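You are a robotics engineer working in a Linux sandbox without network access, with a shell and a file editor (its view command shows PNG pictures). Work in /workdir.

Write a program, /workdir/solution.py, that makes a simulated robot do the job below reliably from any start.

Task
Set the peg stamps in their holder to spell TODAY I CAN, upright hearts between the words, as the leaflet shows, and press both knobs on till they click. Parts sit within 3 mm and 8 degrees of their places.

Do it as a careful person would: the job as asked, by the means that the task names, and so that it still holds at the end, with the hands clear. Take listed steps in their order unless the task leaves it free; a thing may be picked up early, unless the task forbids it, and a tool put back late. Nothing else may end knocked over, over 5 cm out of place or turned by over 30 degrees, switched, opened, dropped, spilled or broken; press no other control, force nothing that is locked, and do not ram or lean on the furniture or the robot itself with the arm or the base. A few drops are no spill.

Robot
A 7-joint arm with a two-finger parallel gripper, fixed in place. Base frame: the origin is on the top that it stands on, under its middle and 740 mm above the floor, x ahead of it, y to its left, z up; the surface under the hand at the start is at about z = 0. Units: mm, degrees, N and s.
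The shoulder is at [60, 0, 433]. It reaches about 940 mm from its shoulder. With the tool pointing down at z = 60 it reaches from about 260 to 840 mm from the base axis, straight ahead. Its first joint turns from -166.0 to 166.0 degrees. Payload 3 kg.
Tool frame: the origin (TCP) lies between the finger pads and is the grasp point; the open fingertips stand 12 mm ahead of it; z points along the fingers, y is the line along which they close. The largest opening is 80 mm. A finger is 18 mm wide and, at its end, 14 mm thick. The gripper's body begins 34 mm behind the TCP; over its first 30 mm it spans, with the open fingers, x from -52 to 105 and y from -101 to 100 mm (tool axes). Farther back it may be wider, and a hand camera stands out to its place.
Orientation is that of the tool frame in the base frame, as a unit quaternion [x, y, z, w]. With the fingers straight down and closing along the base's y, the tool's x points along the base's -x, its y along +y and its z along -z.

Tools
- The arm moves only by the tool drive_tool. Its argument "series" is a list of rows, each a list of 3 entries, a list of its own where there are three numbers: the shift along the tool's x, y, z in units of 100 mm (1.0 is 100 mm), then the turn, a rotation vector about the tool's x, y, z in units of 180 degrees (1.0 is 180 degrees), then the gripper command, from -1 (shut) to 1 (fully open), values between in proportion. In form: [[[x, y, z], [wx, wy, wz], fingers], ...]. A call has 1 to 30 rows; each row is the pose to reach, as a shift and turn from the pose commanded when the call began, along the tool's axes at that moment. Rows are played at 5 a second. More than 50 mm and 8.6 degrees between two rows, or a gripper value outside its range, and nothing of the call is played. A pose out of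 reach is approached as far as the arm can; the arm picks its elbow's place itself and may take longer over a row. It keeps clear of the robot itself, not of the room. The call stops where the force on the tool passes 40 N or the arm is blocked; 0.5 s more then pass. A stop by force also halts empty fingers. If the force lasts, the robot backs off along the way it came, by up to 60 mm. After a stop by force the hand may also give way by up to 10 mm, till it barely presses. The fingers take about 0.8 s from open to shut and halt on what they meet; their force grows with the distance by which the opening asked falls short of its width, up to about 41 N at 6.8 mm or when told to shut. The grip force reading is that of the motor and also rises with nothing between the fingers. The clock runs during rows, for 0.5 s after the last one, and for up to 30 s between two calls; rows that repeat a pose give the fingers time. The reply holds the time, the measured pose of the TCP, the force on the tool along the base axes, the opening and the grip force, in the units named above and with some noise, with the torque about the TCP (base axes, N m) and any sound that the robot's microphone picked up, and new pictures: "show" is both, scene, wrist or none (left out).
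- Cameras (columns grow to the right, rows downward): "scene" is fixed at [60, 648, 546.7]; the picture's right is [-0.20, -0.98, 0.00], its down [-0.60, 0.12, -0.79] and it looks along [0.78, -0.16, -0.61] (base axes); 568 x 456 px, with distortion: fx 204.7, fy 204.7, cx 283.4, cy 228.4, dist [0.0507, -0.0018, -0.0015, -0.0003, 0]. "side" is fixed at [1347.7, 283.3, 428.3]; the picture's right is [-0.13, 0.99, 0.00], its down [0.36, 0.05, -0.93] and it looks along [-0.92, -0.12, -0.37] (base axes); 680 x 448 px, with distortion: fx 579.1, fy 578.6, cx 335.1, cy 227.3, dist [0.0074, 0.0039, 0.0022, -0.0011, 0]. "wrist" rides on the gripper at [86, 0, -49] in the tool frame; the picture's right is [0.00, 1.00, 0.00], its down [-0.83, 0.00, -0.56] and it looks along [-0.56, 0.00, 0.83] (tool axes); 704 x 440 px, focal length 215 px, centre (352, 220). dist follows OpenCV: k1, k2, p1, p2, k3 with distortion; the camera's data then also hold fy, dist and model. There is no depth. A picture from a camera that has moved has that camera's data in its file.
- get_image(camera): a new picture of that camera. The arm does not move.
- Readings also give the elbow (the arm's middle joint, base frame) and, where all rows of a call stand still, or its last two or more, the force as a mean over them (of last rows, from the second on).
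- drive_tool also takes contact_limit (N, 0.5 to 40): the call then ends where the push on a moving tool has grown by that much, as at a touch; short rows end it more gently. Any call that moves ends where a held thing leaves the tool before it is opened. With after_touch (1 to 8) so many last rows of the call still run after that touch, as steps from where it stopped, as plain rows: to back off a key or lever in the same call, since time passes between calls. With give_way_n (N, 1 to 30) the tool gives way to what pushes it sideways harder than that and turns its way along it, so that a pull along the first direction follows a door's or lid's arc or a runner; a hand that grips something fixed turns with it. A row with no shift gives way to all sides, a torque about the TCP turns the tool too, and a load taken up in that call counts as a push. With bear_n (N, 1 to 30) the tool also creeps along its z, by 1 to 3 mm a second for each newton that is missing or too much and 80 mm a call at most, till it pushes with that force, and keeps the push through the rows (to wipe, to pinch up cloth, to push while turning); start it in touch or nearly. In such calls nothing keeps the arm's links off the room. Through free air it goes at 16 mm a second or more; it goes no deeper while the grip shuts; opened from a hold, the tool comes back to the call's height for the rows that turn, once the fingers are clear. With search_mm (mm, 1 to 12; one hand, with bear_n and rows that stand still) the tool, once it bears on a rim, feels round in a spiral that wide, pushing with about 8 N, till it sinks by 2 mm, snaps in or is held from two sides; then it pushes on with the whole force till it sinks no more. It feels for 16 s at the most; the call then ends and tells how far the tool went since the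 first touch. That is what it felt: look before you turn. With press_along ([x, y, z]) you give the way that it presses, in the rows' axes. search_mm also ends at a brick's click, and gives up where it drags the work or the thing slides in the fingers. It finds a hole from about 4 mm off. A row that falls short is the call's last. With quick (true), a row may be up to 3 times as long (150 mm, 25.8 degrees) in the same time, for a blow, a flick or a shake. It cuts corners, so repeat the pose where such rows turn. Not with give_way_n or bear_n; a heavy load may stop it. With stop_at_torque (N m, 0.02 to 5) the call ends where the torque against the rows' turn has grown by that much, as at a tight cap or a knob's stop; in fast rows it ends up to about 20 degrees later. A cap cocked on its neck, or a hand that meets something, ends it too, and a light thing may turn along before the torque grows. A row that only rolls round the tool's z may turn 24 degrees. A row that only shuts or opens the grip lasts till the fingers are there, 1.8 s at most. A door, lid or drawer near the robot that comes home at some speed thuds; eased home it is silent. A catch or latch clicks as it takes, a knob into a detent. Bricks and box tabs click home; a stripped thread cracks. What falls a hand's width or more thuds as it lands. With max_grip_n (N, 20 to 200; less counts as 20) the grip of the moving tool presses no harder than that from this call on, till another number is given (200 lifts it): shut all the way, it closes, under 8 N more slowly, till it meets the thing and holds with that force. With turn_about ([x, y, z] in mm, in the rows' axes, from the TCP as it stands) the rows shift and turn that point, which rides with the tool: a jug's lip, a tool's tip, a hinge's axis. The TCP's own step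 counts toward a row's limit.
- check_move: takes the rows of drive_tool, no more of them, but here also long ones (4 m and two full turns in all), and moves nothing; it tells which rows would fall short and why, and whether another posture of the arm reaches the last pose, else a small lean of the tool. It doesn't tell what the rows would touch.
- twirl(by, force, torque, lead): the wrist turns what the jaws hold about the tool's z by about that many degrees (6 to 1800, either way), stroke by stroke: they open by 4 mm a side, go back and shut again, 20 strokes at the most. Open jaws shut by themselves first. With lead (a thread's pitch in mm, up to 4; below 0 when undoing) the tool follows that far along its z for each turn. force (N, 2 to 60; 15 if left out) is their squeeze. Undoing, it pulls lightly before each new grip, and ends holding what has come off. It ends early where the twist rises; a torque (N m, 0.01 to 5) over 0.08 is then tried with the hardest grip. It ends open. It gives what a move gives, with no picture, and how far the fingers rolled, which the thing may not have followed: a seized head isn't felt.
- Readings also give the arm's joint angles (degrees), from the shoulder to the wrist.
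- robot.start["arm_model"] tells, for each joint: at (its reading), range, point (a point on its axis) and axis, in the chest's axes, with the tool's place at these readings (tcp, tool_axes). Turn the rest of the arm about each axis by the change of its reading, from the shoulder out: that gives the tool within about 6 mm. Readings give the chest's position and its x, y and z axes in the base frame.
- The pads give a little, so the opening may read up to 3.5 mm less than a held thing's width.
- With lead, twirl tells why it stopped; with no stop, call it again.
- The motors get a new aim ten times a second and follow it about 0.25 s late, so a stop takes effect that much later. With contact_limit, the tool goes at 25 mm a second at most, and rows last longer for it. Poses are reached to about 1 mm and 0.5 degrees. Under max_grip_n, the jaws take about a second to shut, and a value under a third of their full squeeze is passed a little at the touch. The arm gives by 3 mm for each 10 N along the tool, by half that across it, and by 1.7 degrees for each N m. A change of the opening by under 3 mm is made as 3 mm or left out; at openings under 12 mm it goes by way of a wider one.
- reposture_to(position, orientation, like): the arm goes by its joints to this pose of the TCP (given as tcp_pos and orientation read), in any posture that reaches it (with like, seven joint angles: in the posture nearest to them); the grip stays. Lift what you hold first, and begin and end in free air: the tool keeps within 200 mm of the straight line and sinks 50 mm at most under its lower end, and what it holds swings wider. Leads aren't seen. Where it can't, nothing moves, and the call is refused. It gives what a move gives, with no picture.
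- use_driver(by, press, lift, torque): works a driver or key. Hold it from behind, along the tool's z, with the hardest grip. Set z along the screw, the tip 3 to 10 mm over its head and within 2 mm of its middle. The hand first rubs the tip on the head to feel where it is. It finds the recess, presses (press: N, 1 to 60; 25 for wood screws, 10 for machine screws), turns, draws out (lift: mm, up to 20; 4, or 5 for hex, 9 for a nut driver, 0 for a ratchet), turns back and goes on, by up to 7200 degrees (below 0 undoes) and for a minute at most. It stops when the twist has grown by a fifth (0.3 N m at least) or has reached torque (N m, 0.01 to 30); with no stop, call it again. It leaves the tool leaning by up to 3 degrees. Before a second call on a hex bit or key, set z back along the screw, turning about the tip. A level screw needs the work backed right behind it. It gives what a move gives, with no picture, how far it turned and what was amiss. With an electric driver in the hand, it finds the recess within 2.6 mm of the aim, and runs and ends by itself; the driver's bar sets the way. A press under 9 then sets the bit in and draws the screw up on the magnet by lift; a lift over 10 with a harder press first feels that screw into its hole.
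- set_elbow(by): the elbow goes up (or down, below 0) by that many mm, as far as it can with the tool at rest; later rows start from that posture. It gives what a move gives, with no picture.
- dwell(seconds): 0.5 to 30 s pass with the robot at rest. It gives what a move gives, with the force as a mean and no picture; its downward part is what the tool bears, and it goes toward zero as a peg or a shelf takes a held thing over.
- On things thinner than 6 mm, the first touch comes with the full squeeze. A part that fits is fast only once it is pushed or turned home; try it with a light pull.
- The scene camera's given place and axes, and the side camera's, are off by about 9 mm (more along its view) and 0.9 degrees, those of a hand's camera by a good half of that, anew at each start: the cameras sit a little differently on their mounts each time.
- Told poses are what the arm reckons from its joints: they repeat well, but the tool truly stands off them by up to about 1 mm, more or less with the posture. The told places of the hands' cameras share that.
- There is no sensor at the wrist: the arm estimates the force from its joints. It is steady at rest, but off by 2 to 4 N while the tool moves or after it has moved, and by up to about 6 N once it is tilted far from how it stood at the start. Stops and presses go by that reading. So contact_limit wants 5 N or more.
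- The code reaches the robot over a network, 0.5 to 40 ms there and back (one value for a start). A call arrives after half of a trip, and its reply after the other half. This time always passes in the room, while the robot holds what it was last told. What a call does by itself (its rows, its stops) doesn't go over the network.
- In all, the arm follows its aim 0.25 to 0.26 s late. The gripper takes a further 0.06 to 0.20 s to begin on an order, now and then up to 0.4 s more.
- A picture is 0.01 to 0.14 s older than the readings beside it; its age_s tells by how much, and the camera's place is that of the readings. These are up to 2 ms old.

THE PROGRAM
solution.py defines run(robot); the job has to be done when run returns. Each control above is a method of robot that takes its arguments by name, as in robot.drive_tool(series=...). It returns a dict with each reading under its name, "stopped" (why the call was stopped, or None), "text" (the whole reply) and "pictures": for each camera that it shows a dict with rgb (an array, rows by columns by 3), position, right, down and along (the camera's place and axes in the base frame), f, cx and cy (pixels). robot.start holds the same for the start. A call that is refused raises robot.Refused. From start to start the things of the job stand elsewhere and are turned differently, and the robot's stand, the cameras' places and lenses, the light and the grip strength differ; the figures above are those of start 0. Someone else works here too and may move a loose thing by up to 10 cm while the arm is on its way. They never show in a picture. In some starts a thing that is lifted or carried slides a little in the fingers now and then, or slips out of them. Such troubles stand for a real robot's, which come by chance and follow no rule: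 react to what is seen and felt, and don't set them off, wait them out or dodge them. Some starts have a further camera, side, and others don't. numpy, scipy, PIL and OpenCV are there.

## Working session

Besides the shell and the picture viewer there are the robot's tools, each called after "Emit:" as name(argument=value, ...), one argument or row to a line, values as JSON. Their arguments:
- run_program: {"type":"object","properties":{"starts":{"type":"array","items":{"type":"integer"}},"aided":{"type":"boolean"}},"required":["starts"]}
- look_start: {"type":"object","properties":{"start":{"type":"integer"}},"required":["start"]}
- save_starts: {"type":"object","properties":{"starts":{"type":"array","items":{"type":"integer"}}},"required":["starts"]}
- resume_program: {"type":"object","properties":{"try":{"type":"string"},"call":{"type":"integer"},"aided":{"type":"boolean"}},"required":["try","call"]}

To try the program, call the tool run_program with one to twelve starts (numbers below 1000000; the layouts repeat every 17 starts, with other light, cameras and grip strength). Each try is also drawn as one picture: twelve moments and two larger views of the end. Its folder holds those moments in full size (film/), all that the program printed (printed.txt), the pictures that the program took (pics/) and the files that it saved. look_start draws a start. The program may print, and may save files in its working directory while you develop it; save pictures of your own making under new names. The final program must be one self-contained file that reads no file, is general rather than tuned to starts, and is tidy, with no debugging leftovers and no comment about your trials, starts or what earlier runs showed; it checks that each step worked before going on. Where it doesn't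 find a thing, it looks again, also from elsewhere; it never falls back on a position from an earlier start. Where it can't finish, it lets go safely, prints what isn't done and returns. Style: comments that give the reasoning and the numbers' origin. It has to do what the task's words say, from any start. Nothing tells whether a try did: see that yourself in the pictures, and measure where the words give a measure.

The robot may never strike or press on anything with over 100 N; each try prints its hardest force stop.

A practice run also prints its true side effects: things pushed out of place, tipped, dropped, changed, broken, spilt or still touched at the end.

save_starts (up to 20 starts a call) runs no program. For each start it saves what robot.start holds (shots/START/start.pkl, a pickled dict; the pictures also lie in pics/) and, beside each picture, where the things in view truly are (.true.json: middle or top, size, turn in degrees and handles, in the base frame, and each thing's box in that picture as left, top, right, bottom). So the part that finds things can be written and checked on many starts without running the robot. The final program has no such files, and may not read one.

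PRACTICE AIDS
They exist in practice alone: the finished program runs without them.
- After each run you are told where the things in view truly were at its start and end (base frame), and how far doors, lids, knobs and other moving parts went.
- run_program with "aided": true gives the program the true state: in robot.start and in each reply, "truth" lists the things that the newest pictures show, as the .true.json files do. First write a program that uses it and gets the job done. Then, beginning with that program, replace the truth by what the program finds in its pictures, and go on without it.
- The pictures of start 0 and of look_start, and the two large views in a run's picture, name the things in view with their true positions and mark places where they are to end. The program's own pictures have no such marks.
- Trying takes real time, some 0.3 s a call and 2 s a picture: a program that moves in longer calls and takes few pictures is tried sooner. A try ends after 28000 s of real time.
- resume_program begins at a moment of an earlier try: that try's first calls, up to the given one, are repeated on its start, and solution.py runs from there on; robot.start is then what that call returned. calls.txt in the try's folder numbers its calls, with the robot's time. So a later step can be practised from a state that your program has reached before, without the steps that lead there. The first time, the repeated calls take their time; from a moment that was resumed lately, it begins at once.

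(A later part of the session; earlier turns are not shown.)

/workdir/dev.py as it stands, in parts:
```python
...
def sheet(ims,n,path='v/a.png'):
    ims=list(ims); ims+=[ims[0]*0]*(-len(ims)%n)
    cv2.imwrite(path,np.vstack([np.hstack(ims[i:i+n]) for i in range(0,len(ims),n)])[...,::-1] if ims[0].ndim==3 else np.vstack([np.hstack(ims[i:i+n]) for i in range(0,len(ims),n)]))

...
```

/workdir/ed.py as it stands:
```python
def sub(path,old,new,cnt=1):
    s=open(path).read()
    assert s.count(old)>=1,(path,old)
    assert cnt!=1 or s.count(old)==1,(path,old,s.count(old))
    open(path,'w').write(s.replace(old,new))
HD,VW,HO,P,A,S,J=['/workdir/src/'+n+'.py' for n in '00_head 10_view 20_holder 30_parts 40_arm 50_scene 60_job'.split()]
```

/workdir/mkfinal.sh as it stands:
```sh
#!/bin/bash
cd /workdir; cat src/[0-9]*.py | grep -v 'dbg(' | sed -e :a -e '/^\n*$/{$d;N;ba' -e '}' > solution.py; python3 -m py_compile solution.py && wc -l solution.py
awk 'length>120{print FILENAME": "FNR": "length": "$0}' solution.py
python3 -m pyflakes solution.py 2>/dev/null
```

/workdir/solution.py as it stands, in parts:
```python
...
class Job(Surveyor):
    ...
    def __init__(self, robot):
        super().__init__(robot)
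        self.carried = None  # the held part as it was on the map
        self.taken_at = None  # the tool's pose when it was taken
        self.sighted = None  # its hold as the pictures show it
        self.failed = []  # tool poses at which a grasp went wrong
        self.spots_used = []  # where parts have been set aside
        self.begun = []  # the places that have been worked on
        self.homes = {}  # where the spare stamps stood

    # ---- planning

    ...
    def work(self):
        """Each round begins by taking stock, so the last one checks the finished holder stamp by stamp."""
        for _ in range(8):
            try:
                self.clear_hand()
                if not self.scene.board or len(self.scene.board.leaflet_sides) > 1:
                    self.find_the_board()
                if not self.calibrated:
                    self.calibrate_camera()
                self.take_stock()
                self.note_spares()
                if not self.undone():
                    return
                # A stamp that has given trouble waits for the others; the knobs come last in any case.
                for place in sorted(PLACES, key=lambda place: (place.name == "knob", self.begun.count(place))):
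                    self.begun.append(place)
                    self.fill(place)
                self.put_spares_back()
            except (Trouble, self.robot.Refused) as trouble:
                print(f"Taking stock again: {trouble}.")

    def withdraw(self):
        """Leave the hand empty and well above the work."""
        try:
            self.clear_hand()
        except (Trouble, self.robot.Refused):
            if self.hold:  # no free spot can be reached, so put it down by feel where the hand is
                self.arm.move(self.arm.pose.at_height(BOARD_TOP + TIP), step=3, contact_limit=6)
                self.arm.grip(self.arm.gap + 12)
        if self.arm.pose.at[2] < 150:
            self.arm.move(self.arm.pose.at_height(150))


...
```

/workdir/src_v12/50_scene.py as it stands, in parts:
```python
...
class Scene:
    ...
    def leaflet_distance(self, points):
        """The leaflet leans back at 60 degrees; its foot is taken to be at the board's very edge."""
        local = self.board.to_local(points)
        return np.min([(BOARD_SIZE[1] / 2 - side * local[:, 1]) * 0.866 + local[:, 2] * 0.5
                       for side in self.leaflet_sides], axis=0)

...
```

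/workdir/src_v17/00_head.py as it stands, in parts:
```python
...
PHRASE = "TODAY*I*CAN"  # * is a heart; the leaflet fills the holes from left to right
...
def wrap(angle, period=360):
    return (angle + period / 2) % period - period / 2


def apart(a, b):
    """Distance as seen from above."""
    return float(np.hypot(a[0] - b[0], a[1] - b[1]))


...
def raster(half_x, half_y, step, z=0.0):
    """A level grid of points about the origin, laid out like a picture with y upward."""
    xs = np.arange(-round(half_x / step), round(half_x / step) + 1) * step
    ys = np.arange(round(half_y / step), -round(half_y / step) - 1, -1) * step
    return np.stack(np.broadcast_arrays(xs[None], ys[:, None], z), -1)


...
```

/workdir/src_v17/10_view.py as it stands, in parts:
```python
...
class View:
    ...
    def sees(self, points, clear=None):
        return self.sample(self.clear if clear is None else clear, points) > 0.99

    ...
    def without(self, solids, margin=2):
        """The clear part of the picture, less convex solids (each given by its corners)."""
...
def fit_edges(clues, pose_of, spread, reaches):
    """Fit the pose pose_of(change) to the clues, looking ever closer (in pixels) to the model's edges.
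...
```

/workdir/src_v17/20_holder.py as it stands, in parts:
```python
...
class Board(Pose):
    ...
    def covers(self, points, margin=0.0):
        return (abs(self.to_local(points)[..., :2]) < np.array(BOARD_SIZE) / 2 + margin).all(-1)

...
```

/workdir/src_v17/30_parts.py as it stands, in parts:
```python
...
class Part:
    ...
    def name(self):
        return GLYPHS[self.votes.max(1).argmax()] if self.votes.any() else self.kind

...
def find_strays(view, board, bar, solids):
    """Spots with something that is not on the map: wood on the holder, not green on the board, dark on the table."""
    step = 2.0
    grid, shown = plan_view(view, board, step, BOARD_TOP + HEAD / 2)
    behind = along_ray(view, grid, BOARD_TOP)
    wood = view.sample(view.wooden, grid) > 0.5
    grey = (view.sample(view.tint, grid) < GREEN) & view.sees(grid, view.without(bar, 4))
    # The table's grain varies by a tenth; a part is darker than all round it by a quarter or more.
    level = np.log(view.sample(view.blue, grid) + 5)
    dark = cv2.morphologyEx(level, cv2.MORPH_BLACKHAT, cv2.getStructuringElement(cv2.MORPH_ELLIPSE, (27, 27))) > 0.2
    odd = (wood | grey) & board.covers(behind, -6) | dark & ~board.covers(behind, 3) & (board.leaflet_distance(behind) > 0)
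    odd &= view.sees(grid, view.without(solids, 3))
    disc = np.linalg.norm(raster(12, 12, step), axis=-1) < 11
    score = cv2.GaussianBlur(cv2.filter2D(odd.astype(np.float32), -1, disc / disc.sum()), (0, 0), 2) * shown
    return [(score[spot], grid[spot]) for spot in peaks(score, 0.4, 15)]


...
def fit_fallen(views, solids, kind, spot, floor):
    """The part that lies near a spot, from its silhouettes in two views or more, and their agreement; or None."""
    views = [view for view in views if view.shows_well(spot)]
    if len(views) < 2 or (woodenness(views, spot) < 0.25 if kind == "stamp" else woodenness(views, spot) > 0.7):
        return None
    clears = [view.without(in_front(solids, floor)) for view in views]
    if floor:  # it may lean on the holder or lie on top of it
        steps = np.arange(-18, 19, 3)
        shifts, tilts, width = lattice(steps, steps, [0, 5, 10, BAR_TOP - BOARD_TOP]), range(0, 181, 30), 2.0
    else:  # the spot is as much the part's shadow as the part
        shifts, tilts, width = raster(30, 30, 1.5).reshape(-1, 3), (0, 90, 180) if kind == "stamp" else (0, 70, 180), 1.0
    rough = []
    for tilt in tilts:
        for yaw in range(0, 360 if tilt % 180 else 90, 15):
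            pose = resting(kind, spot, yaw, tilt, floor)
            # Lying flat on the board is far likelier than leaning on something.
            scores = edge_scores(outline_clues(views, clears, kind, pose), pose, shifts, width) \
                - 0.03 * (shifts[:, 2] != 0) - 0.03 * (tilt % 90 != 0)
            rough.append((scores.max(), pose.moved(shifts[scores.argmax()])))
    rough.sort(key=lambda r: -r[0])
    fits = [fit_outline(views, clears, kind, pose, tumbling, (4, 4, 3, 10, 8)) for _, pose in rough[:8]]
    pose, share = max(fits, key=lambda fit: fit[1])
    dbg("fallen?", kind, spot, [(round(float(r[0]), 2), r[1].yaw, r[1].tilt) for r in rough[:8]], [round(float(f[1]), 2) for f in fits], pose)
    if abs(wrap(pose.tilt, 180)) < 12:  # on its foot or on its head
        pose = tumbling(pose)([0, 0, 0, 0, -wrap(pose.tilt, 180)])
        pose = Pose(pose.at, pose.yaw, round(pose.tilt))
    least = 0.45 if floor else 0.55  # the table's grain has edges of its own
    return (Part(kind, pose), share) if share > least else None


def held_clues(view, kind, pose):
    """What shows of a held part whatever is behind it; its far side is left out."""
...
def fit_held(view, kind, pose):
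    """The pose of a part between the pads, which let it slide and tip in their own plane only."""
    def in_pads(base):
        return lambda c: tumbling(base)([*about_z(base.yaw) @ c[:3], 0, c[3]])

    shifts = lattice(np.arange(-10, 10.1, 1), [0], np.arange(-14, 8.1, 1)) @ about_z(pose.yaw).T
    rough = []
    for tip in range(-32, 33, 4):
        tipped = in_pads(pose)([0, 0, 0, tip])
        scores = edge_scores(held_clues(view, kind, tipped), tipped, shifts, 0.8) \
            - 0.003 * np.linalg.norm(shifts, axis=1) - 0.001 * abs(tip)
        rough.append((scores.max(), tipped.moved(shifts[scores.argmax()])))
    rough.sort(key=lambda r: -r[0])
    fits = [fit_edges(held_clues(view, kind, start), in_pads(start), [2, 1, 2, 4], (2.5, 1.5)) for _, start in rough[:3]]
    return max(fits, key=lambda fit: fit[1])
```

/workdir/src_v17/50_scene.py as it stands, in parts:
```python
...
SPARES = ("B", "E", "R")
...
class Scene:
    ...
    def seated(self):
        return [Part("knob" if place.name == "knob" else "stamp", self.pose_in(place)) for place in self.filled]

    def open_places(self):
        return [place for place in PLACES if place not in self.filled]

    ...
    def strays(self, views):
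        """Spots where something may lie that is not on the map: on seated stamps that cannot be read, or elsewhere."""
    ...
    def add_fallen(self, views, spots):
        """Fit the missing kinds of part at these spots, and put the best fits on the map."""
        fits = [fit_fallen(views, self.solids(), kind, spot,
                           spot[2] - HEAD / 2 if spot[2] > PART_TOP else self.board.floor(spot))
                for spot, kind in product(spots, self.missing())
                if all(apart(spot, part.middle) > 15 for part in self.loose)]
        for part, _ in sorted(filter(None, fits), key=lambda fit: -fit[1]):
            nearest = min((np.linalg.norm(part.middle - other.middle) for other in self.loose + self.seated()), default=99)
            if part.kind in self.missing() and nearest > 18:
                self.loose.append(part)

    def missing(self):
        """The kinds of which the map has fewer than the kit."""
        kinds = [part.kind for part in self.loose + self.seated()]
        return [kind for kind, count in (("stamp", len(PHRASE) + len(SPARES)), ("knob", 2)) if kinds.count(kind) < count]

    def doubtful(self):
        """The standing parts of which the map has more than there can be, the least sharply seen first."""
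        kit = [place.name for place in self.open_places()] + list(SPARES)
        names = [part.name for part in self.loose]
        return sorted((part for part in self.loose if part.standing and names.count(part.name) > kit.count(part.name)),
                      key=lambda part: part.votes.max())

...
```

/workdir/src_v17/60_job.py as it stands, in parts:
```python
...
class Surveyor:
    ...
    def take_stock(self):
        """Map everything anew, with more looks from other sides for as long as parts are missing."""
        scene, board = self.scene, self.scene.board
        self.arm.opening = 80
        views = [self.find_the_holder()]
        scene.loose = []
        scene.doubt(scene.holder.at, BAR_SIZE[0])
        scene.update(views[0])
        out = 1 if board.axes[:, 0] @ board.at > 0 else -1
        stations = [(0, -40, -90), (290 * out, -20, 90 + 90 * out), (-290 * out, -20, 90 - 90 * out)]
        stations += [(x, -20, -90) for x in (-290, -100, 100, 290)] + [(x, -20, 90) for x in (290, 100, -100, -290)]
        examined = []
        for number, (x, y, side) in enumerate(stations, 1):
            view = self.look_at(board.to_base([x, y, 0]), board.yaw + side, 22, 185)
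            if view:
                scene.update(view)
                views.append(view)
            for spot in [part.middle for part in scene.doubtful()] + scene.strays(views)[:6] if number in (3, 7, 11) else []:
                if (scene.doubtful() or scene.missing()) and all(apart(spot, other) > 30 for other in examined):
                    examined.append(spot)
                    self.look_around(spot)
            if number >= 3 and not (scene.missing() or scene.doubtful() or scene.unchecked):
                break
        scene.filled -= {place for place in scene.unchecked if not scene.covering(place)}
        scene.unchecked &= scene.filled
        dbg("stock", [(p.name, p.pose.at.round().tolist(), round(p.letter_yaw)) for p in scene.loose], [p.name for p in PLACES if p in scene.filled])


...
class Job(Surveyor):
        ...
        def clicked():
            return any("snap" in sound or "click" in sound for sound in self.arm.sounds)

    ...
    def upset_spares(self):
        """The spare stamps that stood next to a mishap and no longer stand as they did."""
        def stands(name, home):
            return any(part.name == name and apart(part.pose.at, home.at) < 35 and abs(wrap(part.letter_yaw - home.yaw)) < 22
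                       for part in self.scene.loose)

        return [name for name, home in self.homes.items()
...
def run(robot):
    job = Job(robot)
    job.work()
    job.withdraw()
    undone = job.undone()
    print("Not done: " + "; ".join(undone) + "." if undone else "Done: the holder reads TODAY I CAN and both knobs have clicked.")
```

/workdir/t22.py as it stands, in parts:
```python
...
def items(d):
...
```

```bash
cd /workdir; cp -r src src_v18; cat > e50.py <<'EOF'
from ed import *
sub(P,"""    odd = (wood | grey) & board.covers(behind, -6) | dark & ~board.covers(behind, 3) & (board.leaflet_distance(behind) > 0)
    odd &= view.sees(grid, view.without(solids, 3))
""","""    on_table = ~board.covers(behind, 3) & (board.leaflet_distance(behind) > 0)
    odd = ((wood | grey) & board.covers(behind, -6) | dark & on_table) & view.sees(grid, view.without(solids, 3))
""")
sub(P,"""        shifts, tilts, width = raster(30, 30, 1.5).reshape(-1, 3), (0, 90, 180) if kind == "stamp" else (0, 70, 180), 1.0
""","""        shifts, tilts, width = raster(30, 30, 1.5).reshape(-1, 3), (0, 90 if kind == "stamp" else 70, 180), 1.0
""")
sub(P,"""    fits = [fit_edges(held_clues(view, kind, start), in_pads(start), [2, 1, 2, 4], (2.5, 1.5)) for _, start in rough[:3]]
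""","""    fits = [fit_edges(held_clues(view, kind, near), in_pads(near), [2, 1, 2, 4], (2.5, 1.5)) for _, near in rough[:3]]
""")
sub(S,"""            nearest = min((np.linalg.norm(part.middle - other.middle) for other in self.loose + self.seated()), default=99)
            if part.kind in self.missing() and nearest > 18:
""","""            distinct = all(np.linalg.norm(part.middle - other.middle) > 18 for other in self.loose + self.seated())
            if part.kind in self.missing() and distinct:
""")
sub(S,"""        return [kind for kind, count in (("stamp", len(PHRASE) + len(SPARES)), ("knob", 2)) if kinds.count(kind) < count]
""","""        kit = {"stamp": len(PHRASE) + len(SPARES), "knob": 2}
        return [kind for kind, count in kit.items() if kinds.count(kind) < count]
""")
sub(J,"""            for spot in [part.middle for part in scene.doubtful()] + scene.strays(views)[:6] if number in (3, 7, 11) else []:
""","""            swept = number in (3, 7, 11)  # the whole board has been seen once more
            for spot in [part.middle for part in scene.doubtful()] + scene.strays(views)[:6] if swept else []:
""")
sub(J,"""            return any(part.name == name and apart(part.pose.at, home.at) < 35 and abs(wrap(part.letter_yaw - home.yaw)) < 22
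                       for part in self.scene.loose)
""","""            return any(apart(part.pose.at, home.at) < 35 and abs(wrap(part.letter_yaw - home.yaw)) < 22
                       for part in self.scene.loose if part.name == name)
""")
sub(J,"""        return [f"the {'heart' if place.name == '*' else place.name} is not in its place" for place in self.scene.open_places()] \\
            + [f"the spare {name} is not back in its place" for name in self.upset_spares()]
""","""        names = [place.name.replace("*", "heart") for place in self.scene.open_places()]
        return [f"the {name} is not in its place" for name in names + ["spare " + s for s in self.upset_spares()]]
""")
sub(J,"""    print("Not done: " + "; ".join(undone) + "." if undone else "Done: the holder reads TODAY I CAN and both knobs have clicked.")
""","""    if undone:
        print(f"Not done: {'; '.join(undone)}.")
    else:
        print("Done: the holder reads TODAY I CAN and both knobs have clicked.")
""")
EOF
python3 e50.py; tail -c 200 src/50_scene.py | cat -A | tail -5; grep -n "dbg(" src/*.py | head -40
```

```text
$
$
def unrest(tilt):$
    """The turning still to do if a part is let go at this tilt, plus the angle through which it falls."""$
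    return abs(settled(tilt)) + abs(tilt - settled(tilt))$
src/30_parts.py:221:        if share > 0.4: dbg("knob?", pose.at, round(share, 2), round(view.sharpness(pose.at), 1))
src/30_parts.py:281:    dbg("fallen?", kind, spot, [(round(float(r[0]), 2), r[1].yaw, r[1].tilt) for r in rough[:8]], [round(float(f[1]), 2) for f in fits], pose)
src/60_job.py:139:        dbg("holder", pose, round(share, 2))
src/60_job.py:166:            dbg("cal", mount, holder, np.round(shares, 2))
src/60_job.py:188:        dbg("around", [(p.name, p.middle.round().tolist(), round(p.letter_yaw), round(p.pose.tilt)) for p in scene.loose if apart(p.middle, spot) < 110], len(scene.loose) + len(scene.filled))
src/60_job.py:216:        dbg("stock", [(p.name, p.pose.at.round().tolist(), round(p.letter_yaw)) for p in scene.loose], [p.name for p in PLACES if p in scene.filled])
src/60_job.py:362:            dbg("confirm", pose, round(share, 2))
src/60_job.py:375:            dbg("pick", part.name, part.pose, grasp, direct)
src/60_job.py:410:        dbg("held", tool.to_local(pose.at) - self.hold.at, round(tool.tilt + pose.tilt - self.hold.lean, 1), round(share, 2))
src/60_job.py:474:        dbg("aside", tool, self.hold.resting_tilt(), round(short, 1))
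src/60_job.py:518:        dbg("seat", place, "short", round(short, 1), (arm.measured.at - tool.at))
src/60_job.py:525:            dbg("searched", round(short, 1), (arm.measured.at - tool.at))
src/60_job.py:536:            dbg("seated", seen and (seen.name, seen.pose.at - scene.pose_in(place).at, seen.letter_yaw - scene.holder.yaw))
src/60_job.py:573:            dbg("LOST", lost)
src/60_job.py:638:                dbg("TROUBLE", trouble)
```

```bash
cd /workdir; printf '\n\n' >> src/50_scene.py; cat > e51.py <<'EOF'
from ed import *
sub(J,"""        self.homes = {}  # where the spare stamps stood
""","""        self.homes = {}  # where the spare stamps stood
        self.setbacks = (Trouble, robot.Refused, ValueError, cv2.error)  # the last two from a fit with nothing to go on
""")
sub(J,"except (Trouble, self.robot.Refused) as trouble:","except self.setbacks as trouble:")
sub(J,"except (Trouble, self.robot.Refused):","except self.setbacks:")
EOF
python3 e51.py; ./mkfinal.sh; grep -n -B3 -A3 "getting about" solution.py; grep -n "dbg\|truth\|open(" solution.py
```

```text
1830 solution.py
1180-    return abs(settled(tilt)) + abs(tilt - settled(tilt))
1181-
1182-
1183:# ---------------------------------------------------------------- getting about and looking
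1184-
1185-CARRY = 80.0  # TCP height for travel: a held part's foot then passes 14 mm over the other parts
1186-
```

Emit:
run_program(
  starts=[101,102,103,104,105,106],
)

```text
start 101: the program ran to its end; ended at 419 s after 342 calls; force stops 0; side effects: none; picture: runs/018_start101/film.png
truly, at the start (base frame, mm): stamp holder middle [449.0, -310.0, 19.0], turned -43.0 degrees; letter t stamp middle [318.0, -101.0, 22.0], turned 138.0 degrees; letter o stamp middle [641.0, -489.0, 22.0], turned 142.0 degrees; letter d stamp middle [676.0, -332.0, 22.0], turned -132.0 degrees; letter a stamp middle [314.0, -2.0, 22.0], turned 132.0 degrees; letter y stamp middle [735.0, -386.0, 22.0], turned 138.0 degrees; heart stamp middle [740.0, -485.0, 22.0], turned -42.0 degrees; letter i stamp middle [267.0, -70.0, 22.0], turned -23.0 degrees; heart stamp middle [425.0, -103.0, 22.0], turned 138.0 degrees; letter c stamp middle [668.0, -444.0, 22.0], turned 73.0 degrees; letter a stamp middle [694.0, -512.0, 22.0], turned -116.0 degrees; letter n stamp middle [263.0, -133.0, 22.0], turned -77.0 degrees; holder knob middle [595.0, -258.0, 22.0], turned 138.0 degrees; holder knob middle [506.0, -177.0, 22.0], turned 138.0 degrees; prompt stamp leaflet middle [160.0, -396.0, 133.0], turned 138.0 degrees; letter r stamp middle [220.0, -105.0, 22.0], turned 138.0 degrees
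truly, at the end (base frame, mm): stamp holder middle [448.0, -311.0, 19.0], turned -43.0 degrees; letter t stamp middle [539.0, -397.0, 23.0], turned 137.0 degrees; letter o stamp middle [521.0, -379.0, 23.0], turned 137.0 degrees; letter d stamp middle [502.0, -362.0, 23.0], turned 137.0 degrees; letter a stamp middle [375.0, -242.0, 23.0], turned 137.0 degrees; letter y stamp middle [467.0, -328.0, 23.0], turned 137.0 degrees; heart stamp middle [412.0, -276.0, 23.0], turned 137.0 degrees; letter i stamp middle [430.0, -293.0, 23.0], turned -43.0 degrees; heart stamp middle [448.0, -311.0, 23.0], turned 136.0 degrees; letter c stamp middle [393.0, -259.0, 23.0], turned 137.0 degrees; letter a stamp middle [485.0, -345.0, 23.0], turned 137.0 degrees; letter n stamp middle [357.0, -225.0, 23.0], turned -43.0 degrees; holder knob middle [566.0, -422.0, 38.0], turned 131.0 degrees; holder knob middle [330.0, -200.0, 38.0], turned 124.0 degrees; letter e stamp middle [366.0, -49.0, 22.0], turned 145.0 degrees; letter r stamp middle [220.0, -105.0, 22.0], turned 138.0 degrees
Done: the holder reads TODAY I CAN and both knobs have clicked.

start 102: the program ran to its end; ended at 428 s after 342 calls; force stops 0; side effects: none; picture: runs/018_start102/film.png
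truly, at the start (base frame, mm): stamp holder middle [527.0, 105.0, 19.0], turned -178.0 degrees; letter t stamp middle [276.0, 152.0, 22.0], turned -178.0 degrees; letter o stamp middle [778.0, 97.0, 22.0], turned -174.0 degrees; letter d stamp middle [693.0, 235.0, 22.0], turned -88.0 degrees; letter a stamp middle [204.0, 220.0, 22.0], turned 176.0 degrees; letter y stamp middle [773.0, 237.0, 22.0], turned -178.0 degrees; heart stamp middle [846.0, 169.0, 22.0], turned 2.0 degrees; letter i stamp middle [206.0, 150.0, 22.0], turned -173.0 degrees; heart stamp middle [354.0, 224.0, 22.0], turned -178.0 degrees; letter c stamp middle [776.0, 167.0, 22.0], turned 92.0 degrees; letter a stamp middle [848.0, 99.0, 22.0], turned -175.0 degrees; letter n stamp middle [271.0, 98.0, 22.0], turned -65.0 degrees; holder knob middle [584.0, 231.0, 22.0], turned -178.0 degrees; holder knob middle [464.0, 228.0, 22.0], turned -178.0 degrees; prompt stamp leaflet middle [579.0, -182.0, 133.0], turned 173.0 degrees; letter r stamp middle [208.0, 80.0, 22.0], turned -178.0 degrees
truly, at the end (base frame, mm): stamp holder middle [527.0, 103.0, 19.0], turned -178.0 degrees; letter t stamp middle [651.0, 106.0, 23.0], turned -178.0 degrees; letter o stamp middle [627.0, 106.0, 23.0], turned -179.0 degrees; letter d stamp middle [602.0, 106.0, 23.0], turned -179.0 degrees; letter a stamp middle [426.0, 101.0, 23.0], turned -179.0 degrees; letter y stamp middle [552.0, 104.0, 23.0], turned -179.0 degrees; heart stamp middle [477.0, 102.0, 23.0], turned -179.0 degrees; letter i stamp middle [502.0, 102.0, 23.0], turned -179.0 degrees; heart stamp middle [527.0, 104.0, 23.0], turned -178.0 degrees; letter c stamp middle [451.0, 101.0, 23.0], turned -178.0 degrees; letter a stamp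 middle [577.0, 104.0, 23.0], turned -179.0 degrees; letter n stamp middle [402.0, 100.0, 23.0], turned 2.0 degrees; holder knob middle [689.0, 108.0, 38.0], turned 166.0 degrees; holder knob middle [365.0, 99.0, 38.0], turned -167.0 degrees; letter e stamp middle [274.0, 222.0, 22.0], turned -171.0 degrees; letter r stamp middle [208.0, 80.0, 22.0], turned -178.0 degrees
Done: the holder reads TODAY I CAN and both knobs have clicked.

start 103: the program ran to its end; ended at 647 s after 447 calls; force stops 0; side effects: none; picture: runs/018_start103/film.png
truly, at the start (base frame, mm): stamp holder middle [555.0, 112.0, 19.0], turned 178.0 degrees; letter t stamp middle [296.0, 164.0, 22.0], turned -93.0 degrees; letter o stamp middle [793.0, 95.0, 22.0], turned 86.0 degrees; letter d stamp middle [702.0, 232.0, 22.0], turned -90.0 degrees; letter a stamp middle [239.0, 245.0, 22.0], turned 172.0 degrees; letter y stamp middle [812.0, 237.0, 22.0], turned 48.0 degrees; heart stamp middle [877.0, 158.0, 22.0], turned -2.0 degrees; letter i stamp middle [237.0, 175.0, 22.0], turned -177.0 degrees; heart stamp middle [389.0, 241.0, 22.0], turned 178.0 degrees; letter c stamp middle [807.0, 160.0, 22.0], turned 88.0 degrees; letter a stamp middle [875.0, 88.0, 22.0], turned -179.0 degrees; letter n stamp middle [305.0, 104.0, 22.0], turned 174.0 degrees; holder knob middle [591.0, 224.0, 22.0], turned 65.0 degrees; holder knob middle [499.0, 238.0, 22.0], turned 178.0 degrees; prompt stamp leaflet middle [494.0, -176.0, 133.0], turned 179.0 degrees
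truly, at the end (base frame, mm): stamp holder middle [555.0, 109.0, 19.0], turned 178.0 degrees; letter t stamp middle [680.0, 106.0, 23.0], turned 178.0 degrees; letter o stamp middle [655.0, 107.0, 23.0], turned 179.0 degrees; letter d stamp middle [629.0, 108.0, 23.0], turned 179.0 degrees; letter a stamp middle [455.0, 111.0, 23.0], turned 178.0 degrees; letter y stamp middle [579.0, 108.0, 23.0], turned 179.0 degrees; heart stamp middle [505.0, 111.0, 23.0], turned 179.0 degrees; letter i stamp middle [529.0, 110.0, 23.0], turned 178.0 degrees; heart stamp middle [555.0, 110.0, 23.0], turned 179.0 degrees; letter c stamp middle [479.0, 111.0, 23.0], turned 179.0 degrees; letter a stamp middle [933.0, 49.0, 22.0], turned 179.0 degrees; letter n stamp middle [430.0, 113.0, 23.0], turned 179.0 degrees; holder knob middle [592.0, 224.0, 22.0], turned 65.0 degrees; holder knob middle [499.0, 238.0, 22.0], turned 178.0 degrees; letter r stamp middle [235.0, 105.0, 22.0], turned 178.0 degrees; letter e stamp middle [309.0, 243.0, 22.0], turned -175.0 degrees
Taking stock again: the pictures of the holder do not agree.
Taking stock again: the pictures of the holder do not agree.
Looking again: the A is not where it was.
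Taking stock again: there is no way to take hold of the A.
Taking stock again: there is no way to take hold of the A.
Taking stock again: there is no way to take hold of the A.
Taking stock again: there is no way to take hold of the A.
Taking stock again: there is no way to take hold of the A.
Taking stock again: there is no way to take hold of the A.
Not done: the A is not in its place; the knob is not in its place; the knob is not in its place.

start 104: the program ran to its end; ended at 653 s after 473 calls; force stops 0; side effects: none; picture: runs/018_start104/film.png
truly, at the start (base frame, mm): stamp holder middle [538.0, 129.0, 19.0], turned 178.0 degrees; letter t stamp middle [290.0, 193.0, 22.0], turned 178.0 degrees; letter o stamp middle [787.0, 105.0, 22.0], turned -178.0 degrees; letter d stamp middle [714.0, 262.0, 22.0], turned -95.0 degrees; letter a stamp middle [222.0, 265.0, 22.0], turned 172.0 degrees; letter y stamp middle [792.0, 245.0, 22.0], turned 178.0 degrees; heart stamp middle [859.0, 173.0, 22.0], turned -2.0 degrees; letter i stamp middle [220.0, 196.0, 22.0], turned -177.0 degrees; heart stamp middle [362.0, 279.0, 22.0], turned 62.0 degrees; letter c stamp middle [789.0, 175.0, 22.0], turned 88.0 degrees; letter a stamp middle [846.0, 112.0, 22.0], turned -122.0 degrees; letter n stamp middle [287.0, 123.0, 22.0], turned 174.0 degrees; holder knob middle [568.0, 263.0, 22.0], turned -106.0 degrees; holder knob middle [482.0, 256.0, 22.0], turned 178.0 degrees; letter e stamp middle [292.0, 263.0, 22.0], turned -175.0 degrees; stamping board middle [539.0, 164.0, 3.0], turned 178.0 degrees
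truly, at the end (base frame, mm): stamp holder middle [536.0, 129.0, 19.0], turned 178.0 degrees; letter t stamp middle [661.0, 125.0, 23.0], turned 178.0 degrees; letter o stamp middle [636.0, 126.0, 23.0], turned 178.0 degrees; letter d stamp middle [611.0, 126.0, 23.0], turned 178.0 degrees; letter a stamp middle [436.0, 132.0, 23.0], turned 179.0 degrees; letter y stamp middle [561.0, 128.0, 23.0], turned 178.0 degrees; heart stamp middle [487.0, 131.0, 23.0], turned 178.0 degrees; letter i stamp middle [511.0, 129.0, 23.0], turned 178.0 degrees; heart stamp middle [536.0, 129.0, 23.0], turned 178.0 degrees; letter c stamp middle [461.0, 131.0, 23.0], turned 178.0 degrees; letter a stamp middle [586.0, 128.0, 23.0], turned 178.0 degrees; letter n stamp middle [412.0, 133.0, 23.0], turned 178.0 degrees; holder knob middle [698.0, 124.0, 38.0], turned -111.0 degrees; holder knob middle [374.0, 134.0, 38.0], turned 161.0 degrees; letter r stamp middle [217.0, 126.0, 22.0], turned 178.0 degrees; letter e stamp middle [292.0, 263.0, 22.0], turned -175.0 degrees
Taking stock again: the pictures of the holder do not agree.
Taking stock again: the pictures of the holder do not agree.
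Taking stock again: the pictures of the holder do not agree.
Taking stock again: the pictures of the holder do not agree.
Done: the holder reads TODAY I CAN and both knobs have clicked.

start 105: the program ran to its end; ended at 494 s after 390 calls; force stops 0; side effects: none; picture: runs/018_start105/film.png
truly, at the start (base frame, mm): stamp holder middle [426.0, 334.0, 19.0], turned 46.0 degrees; letter t stamp middle [624.0, 475.0, 22.0], turned -173.0 degrees; letter o stamp middle [241.0, 166.0, 22.0], turned 50.0 degrees; letter d stamp middle [384.0, 112.0, 22.0], turned -121.0 degrees; letter a stamp middle [739.0, 477.0, 22.0], turned 40.0 degrees; letter y stamp middle [342.0, 68.0, 22.0], turned 46.0 degrees; heart stamp middle [243.0, 67.0, 22.0], turned -134.0 degrees; letter i stamp middle [689.0, 525.0, 22.0], turned 51.0 degrees; heart stamp middle [634.0, 369.0, 22.0], turned 46.0 degrees; letter c stamp middle [267.0, 116.0, 22.0], turned -22.0 degrees; letter a stamp middle [186.0, 104.0, 22.0], turned -127.0 degrees; letter n stamp middle [590.0, 524.0, 22.0], turned 42.0 degrees; holder knob middle [474.0, 204.0, 22.0], turned 46.0 degrees; holder knob middle [567.0, 304.0, 22.0], turned -176.0 degrees; prompt stamp leaflet middle [150.0, 505.0, 133.0], turned 37.0 degrees; stamping board middle [451.0, 310.0, 3.0], turned 46.0 degrees
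truly, at the end (base frame, mm): stamp holder middle [425.0, 335.0, 19.0], turned 46.0 degrees; letter t stamp middle [339.0, 246.0, 23.0], turned 46.0 degrees; letter o stamp middle [355.0, 263.0, 23.0], turned 46.0 degrees; letter d stamp middle [373.0, 281.0, 23.0], turned 45.0 degrees; letter a stamp middle [495.0, 406.0, 23.0], turned 45.0 degrees; letter y stamp middle [408.0, 317.0, 23.0], turned 45.0 degrees; heart stamp middle [461.0, 370.0, 23.0], turned 45.0 degrees; letter i stamp middle [444.0, 353.0, 23.0], turned 46.0 degrees; heart stamp middle [425.0, 335.0, 23.0], turned 46.0 degrees; letter c stamp middle [478.0, 388.0, 23.0], turned 46.0 degrees; letter a stamp middle [390.0, 299.0, 23.0], turned 45.0 degrees; letter n stamp middle [513.0, 424.0, 23.0], turned 46.0 degrees; holder knob middle [312.0, 219.0, 38.0], turned 55.0 degrees; holder knob middle [539.0, 451.0, 38.0], turned -166.0 degrees; letter b stamp middle [293.0, 18.0, 22.0], turned 46.0 degrees; stamping board middle [451.0, 310.0, 3.0], turned 46.0 degrees
Taking stock again: the pictures of the holder do not agree.
Done: the holder reads TODAY I CAN and both knobs have clicked.

start 106: the program ran to its end; ended at 401 s after 328 calls; force stops 0; side effects: none; picture: runs/018_start106/film.png
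truly, at the start (base frame, mm): stamp holder middle [503.0, -242.0, 19.0], turned 132.0 degrees; letter t stamp middle [377.0, -19.0, 22.0], turned 132.0 degrees; letter o stamp middle [658.0, -438.0, 22.0], turned 136.0 degrees; letter d stamp middle [702.0, -295.0, 22.0], turned -73.0 degrees; letter a stamp middle [382.0, 80.0, 22.0], turned 126.0 degrees; letter y stamp middle [762.0, -345.0, 22.0], turned 132.0 degrees; heart stamp middle [757.0, -444.0, 22.0], turned -48.0 degrees; letter i stamp middle [349.0, 35.0, 22.0], turned -20.0 degrees; heart stamp middle [482.0, -32.0, 22.0], turned 132.0 degrees; letter c stamp middle [710.0, -392.0, 22.0], turned 42.0 degrees; letter a stamp middle [705.0, -490.0, 22.0], turned 135.0 degrees; letter n stamp middle [334.0, -54.0, 22.0], turned 174.0 degrees; holder knob middle [636.0, -203.0, 22.0], turned 132.0 degrees; holder knob middle [530.0, -112.0, 22.0], turned 111.0 degrees; prompt stamp leaflet middle [238.0, -452.0, 133.0], turned 131.0 degrees; stamping board middle [529.0, -219.0, 3.0], turned 132.0 degrees
truly, at the end (base frame, mm): stamp holder middle [502.0, -242.0, 19.0], turned 132.0 degrees; letter t stamp middle [585.0, -335.0, 23.0], turned 132.0 degrees; letter o stamp middle [569.0, -317.0, 23.0], turned 131.0 degrees; letter d stamp middle [552.0, -298.0, 23.0], turned 132.0 degrees; letter a stamp middle [436.0, -168.0, 23.0], turned 132.0 degrees; letter y stamp middle [519.0, -261.0, 23.0], turned 132.0 degrees; heart stamp middle [469.0, -205.0, 23.0], turned 131.0 degrees; letter i stamp middle [485.0, -224.0, 23.0], turned -49.0 degrees; heart stamp middle [503.0, -242.0, 23.0], turned 132.0 degrees; letter c stamp middle [453.0, -186.0, 23.0], turned 132.0 degrees; letter a stamp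 middle [535.0, -279.0, 23.0], turned 131.0 degrees; letter n stamp middle [420.0, -149.0, 23.0], turned 132.0 degrees; holder knob middle [610.0, -363.0, 38.0], turned 126.0 degrees; holder knob middle [395.0, -121.0, 38.0], turned 91.0 degrees; letter r stamp middle [278.0, -14.0, 22.0], turned 132.0 degrees; letter e stamp middle [429.0, 28.0, 22.0], turned 139.0 degrees
Looking again: the stamp is not seen in its place.
Done: the holder reads TODAY I CAN and both knobs have clicked.
```

View /workdir/runs/018_start103/film.png

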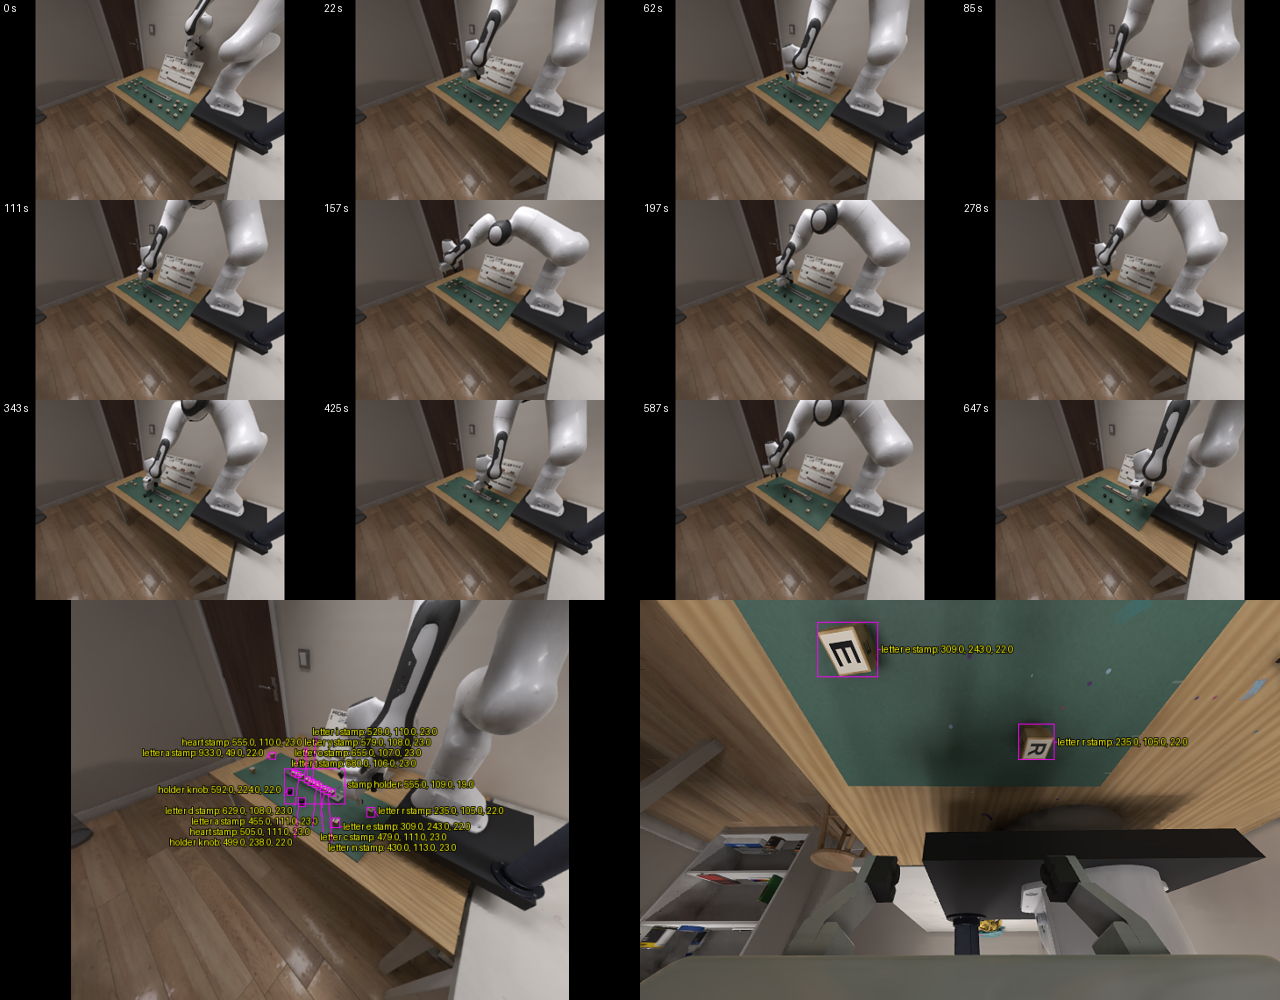

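```bash
cd /workdir; ls runs/018_start103 runs/018_start103/pics | head -60; head -60 runs/018_start103/calls.txt | cut -c1-220; cat dev.py | head -80
```

```text
runs/018_start103:
calls.txt
film
film.png
pics
printed.txt
solution.py

runs/018_start103/pics:
000_scene.json
000_scene.png
000_side.json
000_side.png
000_wrist.json
000_wrist.png
010_wrist.json
010_wrist.png
017_wrist.json
017_wrist.png
024_wrist.json
024_wrist.png
026_wrist.json
026_wrist.png
032_wrist.json
032_wrist.png
034_wrist.json
034_wrist.png
045_wrist.json
045_wrist.png
049_wrist.json
049_wrist.png
051_wrist.json
051_wrist.png
057_wrist.json
057_wrist.png
060_wrist.json
060_wrist.png
066_wrist.json
066_wrist.png
068_wrist.json
068_wrist.png
079_wrist.json
079_wrist.png
083_wrist.json
083_wrist.png
085_wrist.json
085_wrist.png
091_wrist.json
091_wrist.png
094_wrist.json
094_wrist.png
100_wrist.json
100_wrist.png
102_wrist.json
102_wrist.png
114_wrist.json
114_wrist.png
120_wrist.json
120_wrist.png
122_wrist.json
1 3.0 s drive_tool
2 4.3 s drive_tool
3 5.4 s reposture_to
4 6.4 s reposture_to
5 8.9 s drive_tool
6 10.0 s reposture_to
7 11.1 s drive_tool
8 11.2 s get_image
9 13.5 s drive_tool
10 15.9 s drive_tool
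11 17.1 s reposture_to
12 18.2 s reposture_to
13 19.9 s drive_tool
14 20.0 s get_image
15 22.4 s drive_tool
16 24.7 s drive_tool
17 26.0 s reposture_to
18 27.8 s drive_tool
19 27.8 s get_image
20 29.6 s drive_tool
21 29.6 s get_image
22 32.8 s drive_tool
23 33.8 s reposture_to
24 34.8 s reposture_to
25 36.0 s drive_tool
26 36.0 s get_image
27 38.0 s drive_tool
28 38.0 s get_image
29 41.0 s drive_tool
30 43.3 s drive_tool
31 44.5 s reposture_to
32 45.6 s reposture_to
33 47.9 s drive_tool
34 48.9 s reposture_to
35 49.9 s reposture_to
36 52.0 s drive_tool
37 52.0 s get_image
38 55.4 s drive_tool
39 56.5 s drive_tool
40 56.6 s get_image
41 58.6 s drive_tool
42 58.6 s get_image
43 61.6 s drive_tool
44 62.7 s reposture_to
45 63.7 s reposture_to
46 65.3 s drive_tool
47 65.3 s get_image
48 67.1 s drive_tool
49 67.1 s get_image
50 70.2 s drive_tool
51 71.2 s reposture_to
52 72.3 s reposture_to
53 73.4 s drive_tool
54 73.5 s get_image
55 75.4 s drive_tool
56 75.4 s get_image
57 78.4 s drive_tool
58 80.8 s drive_tool
59 81.9 s reposture_to
60 83.0 s reposture_to
import glob,json,pickle,os,sys
for _f in sorted(glob.glob('/workdir/src/[0-9]*.py')): exec(compile(open(_f).read(),_f,'exec'))
def truth(s):
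    seen={}
    for f in sorted(glob.glob(f'/workdir/shots/{s}/pics/*.true.json')):
        for t in json.load(open(f))['things']: seen[(t['name'],tuple(t['centre']))]=t
    return list(seen.values())
def start(s): return pickle.load(open(f'/workdir/shots/{s}/start.pkl','rb'))
def loadpic(path):
    p=json.load(open(path.replace('.png','.json'))); p['rgb']=cv2.imread(path)[:,:,::-1].copy(); return p
CAMAX=np.array([[0,1,0],[-.8272,0,-.562],[-.562,0,.8272]]).T
def tool_of(v):
    R=v.told_axes@CAMAX.T
    return ToolPose(v.told_place-R@CAMERA,angle_of(R[:,1])+90,np.degrees(np.arctan2(R[2,0],-R[2,2])))
def bright(im,g=.6): return (255*(np.clip(im,0,255)/255.)**g).astype('u1')
def runviews(d,mount=None,sel=None):
    F=sorted(glob.glob(f'/workdir/runs/{d}/v*.pkl'))
    R=[pickle.load(open(f,'rb')) for f in F]
    m=mount
    if m is None: m=np.load(f'/workdir/runs/{d}/mount.npy') if os.path.exists(f'/workdir/runs/{d}/mount.npy') else R[-1]['mount']
    g=R[-1].get('gains')
    if g is None: g=white_balance([View(r['pic']) for r in R[:2]],Pose(*R[-1]['board']))
    out=[]
    for i,r in enumerate(R):
        if sel is not None and i not in sel: out.append(None); continue
        v=View(r['pic'],m,g); v.hide_hand(tool_of(v),r['gap'],4); v.rec=r; out.append(v)
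    return out
def tname(t):
    n=t['name']
    return 'knob' if 'knob' in n else '*' if 'heart' in n else n.split()[1].upper() if n.startswith('letter') else None
def sheet(ims,n,path='v/a.png'):
    ims=list(ims); ims+=[ims[0]*0]*(-len(ims)%n)
    cv2.imwrite(path,np.vstack([np.hstack(ims[i:i+n]) for i in range(0,len(ims),n)])[...,::-1] if ims[0].ndim==3 else np.vstack([np.hstack(ims[i:i+n]) for i in range(0,len(ims),n)]))

def dbg(*a):
    if os.environ.get('DBG'): print(*a)
np.set_printoptions(suppress=True,precision=2,linewidth=200)
def over(v,pose,kind,S=5,h=50,g=.5):
    u=v.project(pose.to_base([0,0,-12])).round().astype(int); x0,y0=u[0]-h,u[1]-h
    im=cv2.warpAffine(bright(v.rgb,g),np.array([[S,0,-x0*S],[0,S,-y0*S]],float),(2*h*S,2*h*S),flags=cv2.INTER_CUBIC)
    m=outline(v,pose,SOLIDS[kind],1.5)[:,0]
    if kind=='stamp': m=np.r_[m,LABEL_EDGES[:,0]]
    for a in (v.project(pose.to_base(m))-[x0,y0])*S: cv2.circle(im,tuple(int(round(k)) for k in a),1,(255,255,0),-1)
    return im
class Stub:
    class Refused(Exception): pass
    def __init__(s,st): s.start=st
def fakejob(s,rec):
    j=Job(Stub(start(s))); j.calibrated=True; j.mount=rec['mount']; j.gains=rec['gains']
    j.scene.board=Board(*rec['board']); j.scene.holder=Pose(*rec['holder']); j.scene.board.leaflet_sides=(1,)
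    return j
def rec(d,i): return pickle.load(open(f'/workdir/runs/{d}/v{i:03d}.pkl','rb'))
```

Emit:
save_starts(
  starts=[101,102,103,104,105,106],
)

```text
shots/101: start.pkl, pics/000_scene.true.json, pics/000_wrist.true.json, pics/000_side.true.json
shots/102: start.pkl, pics/000_scene.true.json, pics/000_wrist.true.json, pics/000_side.true.json
shots/103: start.pkl, pics/000_scene.true.json, pics/000_wrist.true.json, pics/000_side.true.json
shots/104: start.pkl, pics/000_scene.true.json, pics/000_wrist.true.json, pics/000_side.true.json
shots/105: start.pkl, pics/000_scene.true.json, pics/000_wrist.true.json, pics/000_side.true.json
shots/106: start.pkl, pics/000_scene.true.json, pics/000_wrist.true.json, pics/000_side.true.json
```

```bash
cd /workdir; ls runs/018_start104/pics/*wrist.png | head -50 | xargs -n1 basename | tr '\n' ' '; cat runs/018_start104/pics/010_wrist.json; cat > t50.py <<'EOF'
from dev import *
import sys
d=sys.argv[1]; s=int(d.split('start')[1])
F=sorted(glob.glob(f'runs/{d}/pics/*_wrist.png'))
ims=[cv2.resize(cv2.imread(f)[...,::-1],None,fx=.6,fy=.6,interpolation=cv2.INTER_AREA) for f in F[1:16]]
sheet(ims,3)
EOF
python3 t50.py 018_start104
```

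```text
000_wrist.png 006_wrist.png 012_wrist.png 019_wrist.png 021_wrist.png 027_wrist.png 029_wrist.png 040_wrist.png 044_wrist.png 046_wrist.png 052_wrist.png 055_wrist.png 061_wrist.png 063_wrist.png 076_wrist.png 082_wrist.png 084_wrist.png 089_wrist.png 091_wrist.png 097_wrist.png 099_wrist.png 110_wrist.png 114_wrist.png 116_wrist.png 122_wrist.png 124_wrist.png 130_wrist.png 132_wrist.png 143_wrist.png 146_wrist.png 149_wrist.png 154_wrist.png 156_wrist.png 162_wrist.png 164_wrist.png 175_wrist.png 181_wrist.png 183_wrist.png 188_wrist.png 193_wrist.png 197_wrist.png 210_wrist.png 212_wrist.png 214_wrist.png 222_wrist.png 225_wrist.png 227_wrist.png 233_wrist.png 236_wrist.png 238_wrist.png cat: runs/018_start104/pics/010_wrist.json: No such file or directory
```

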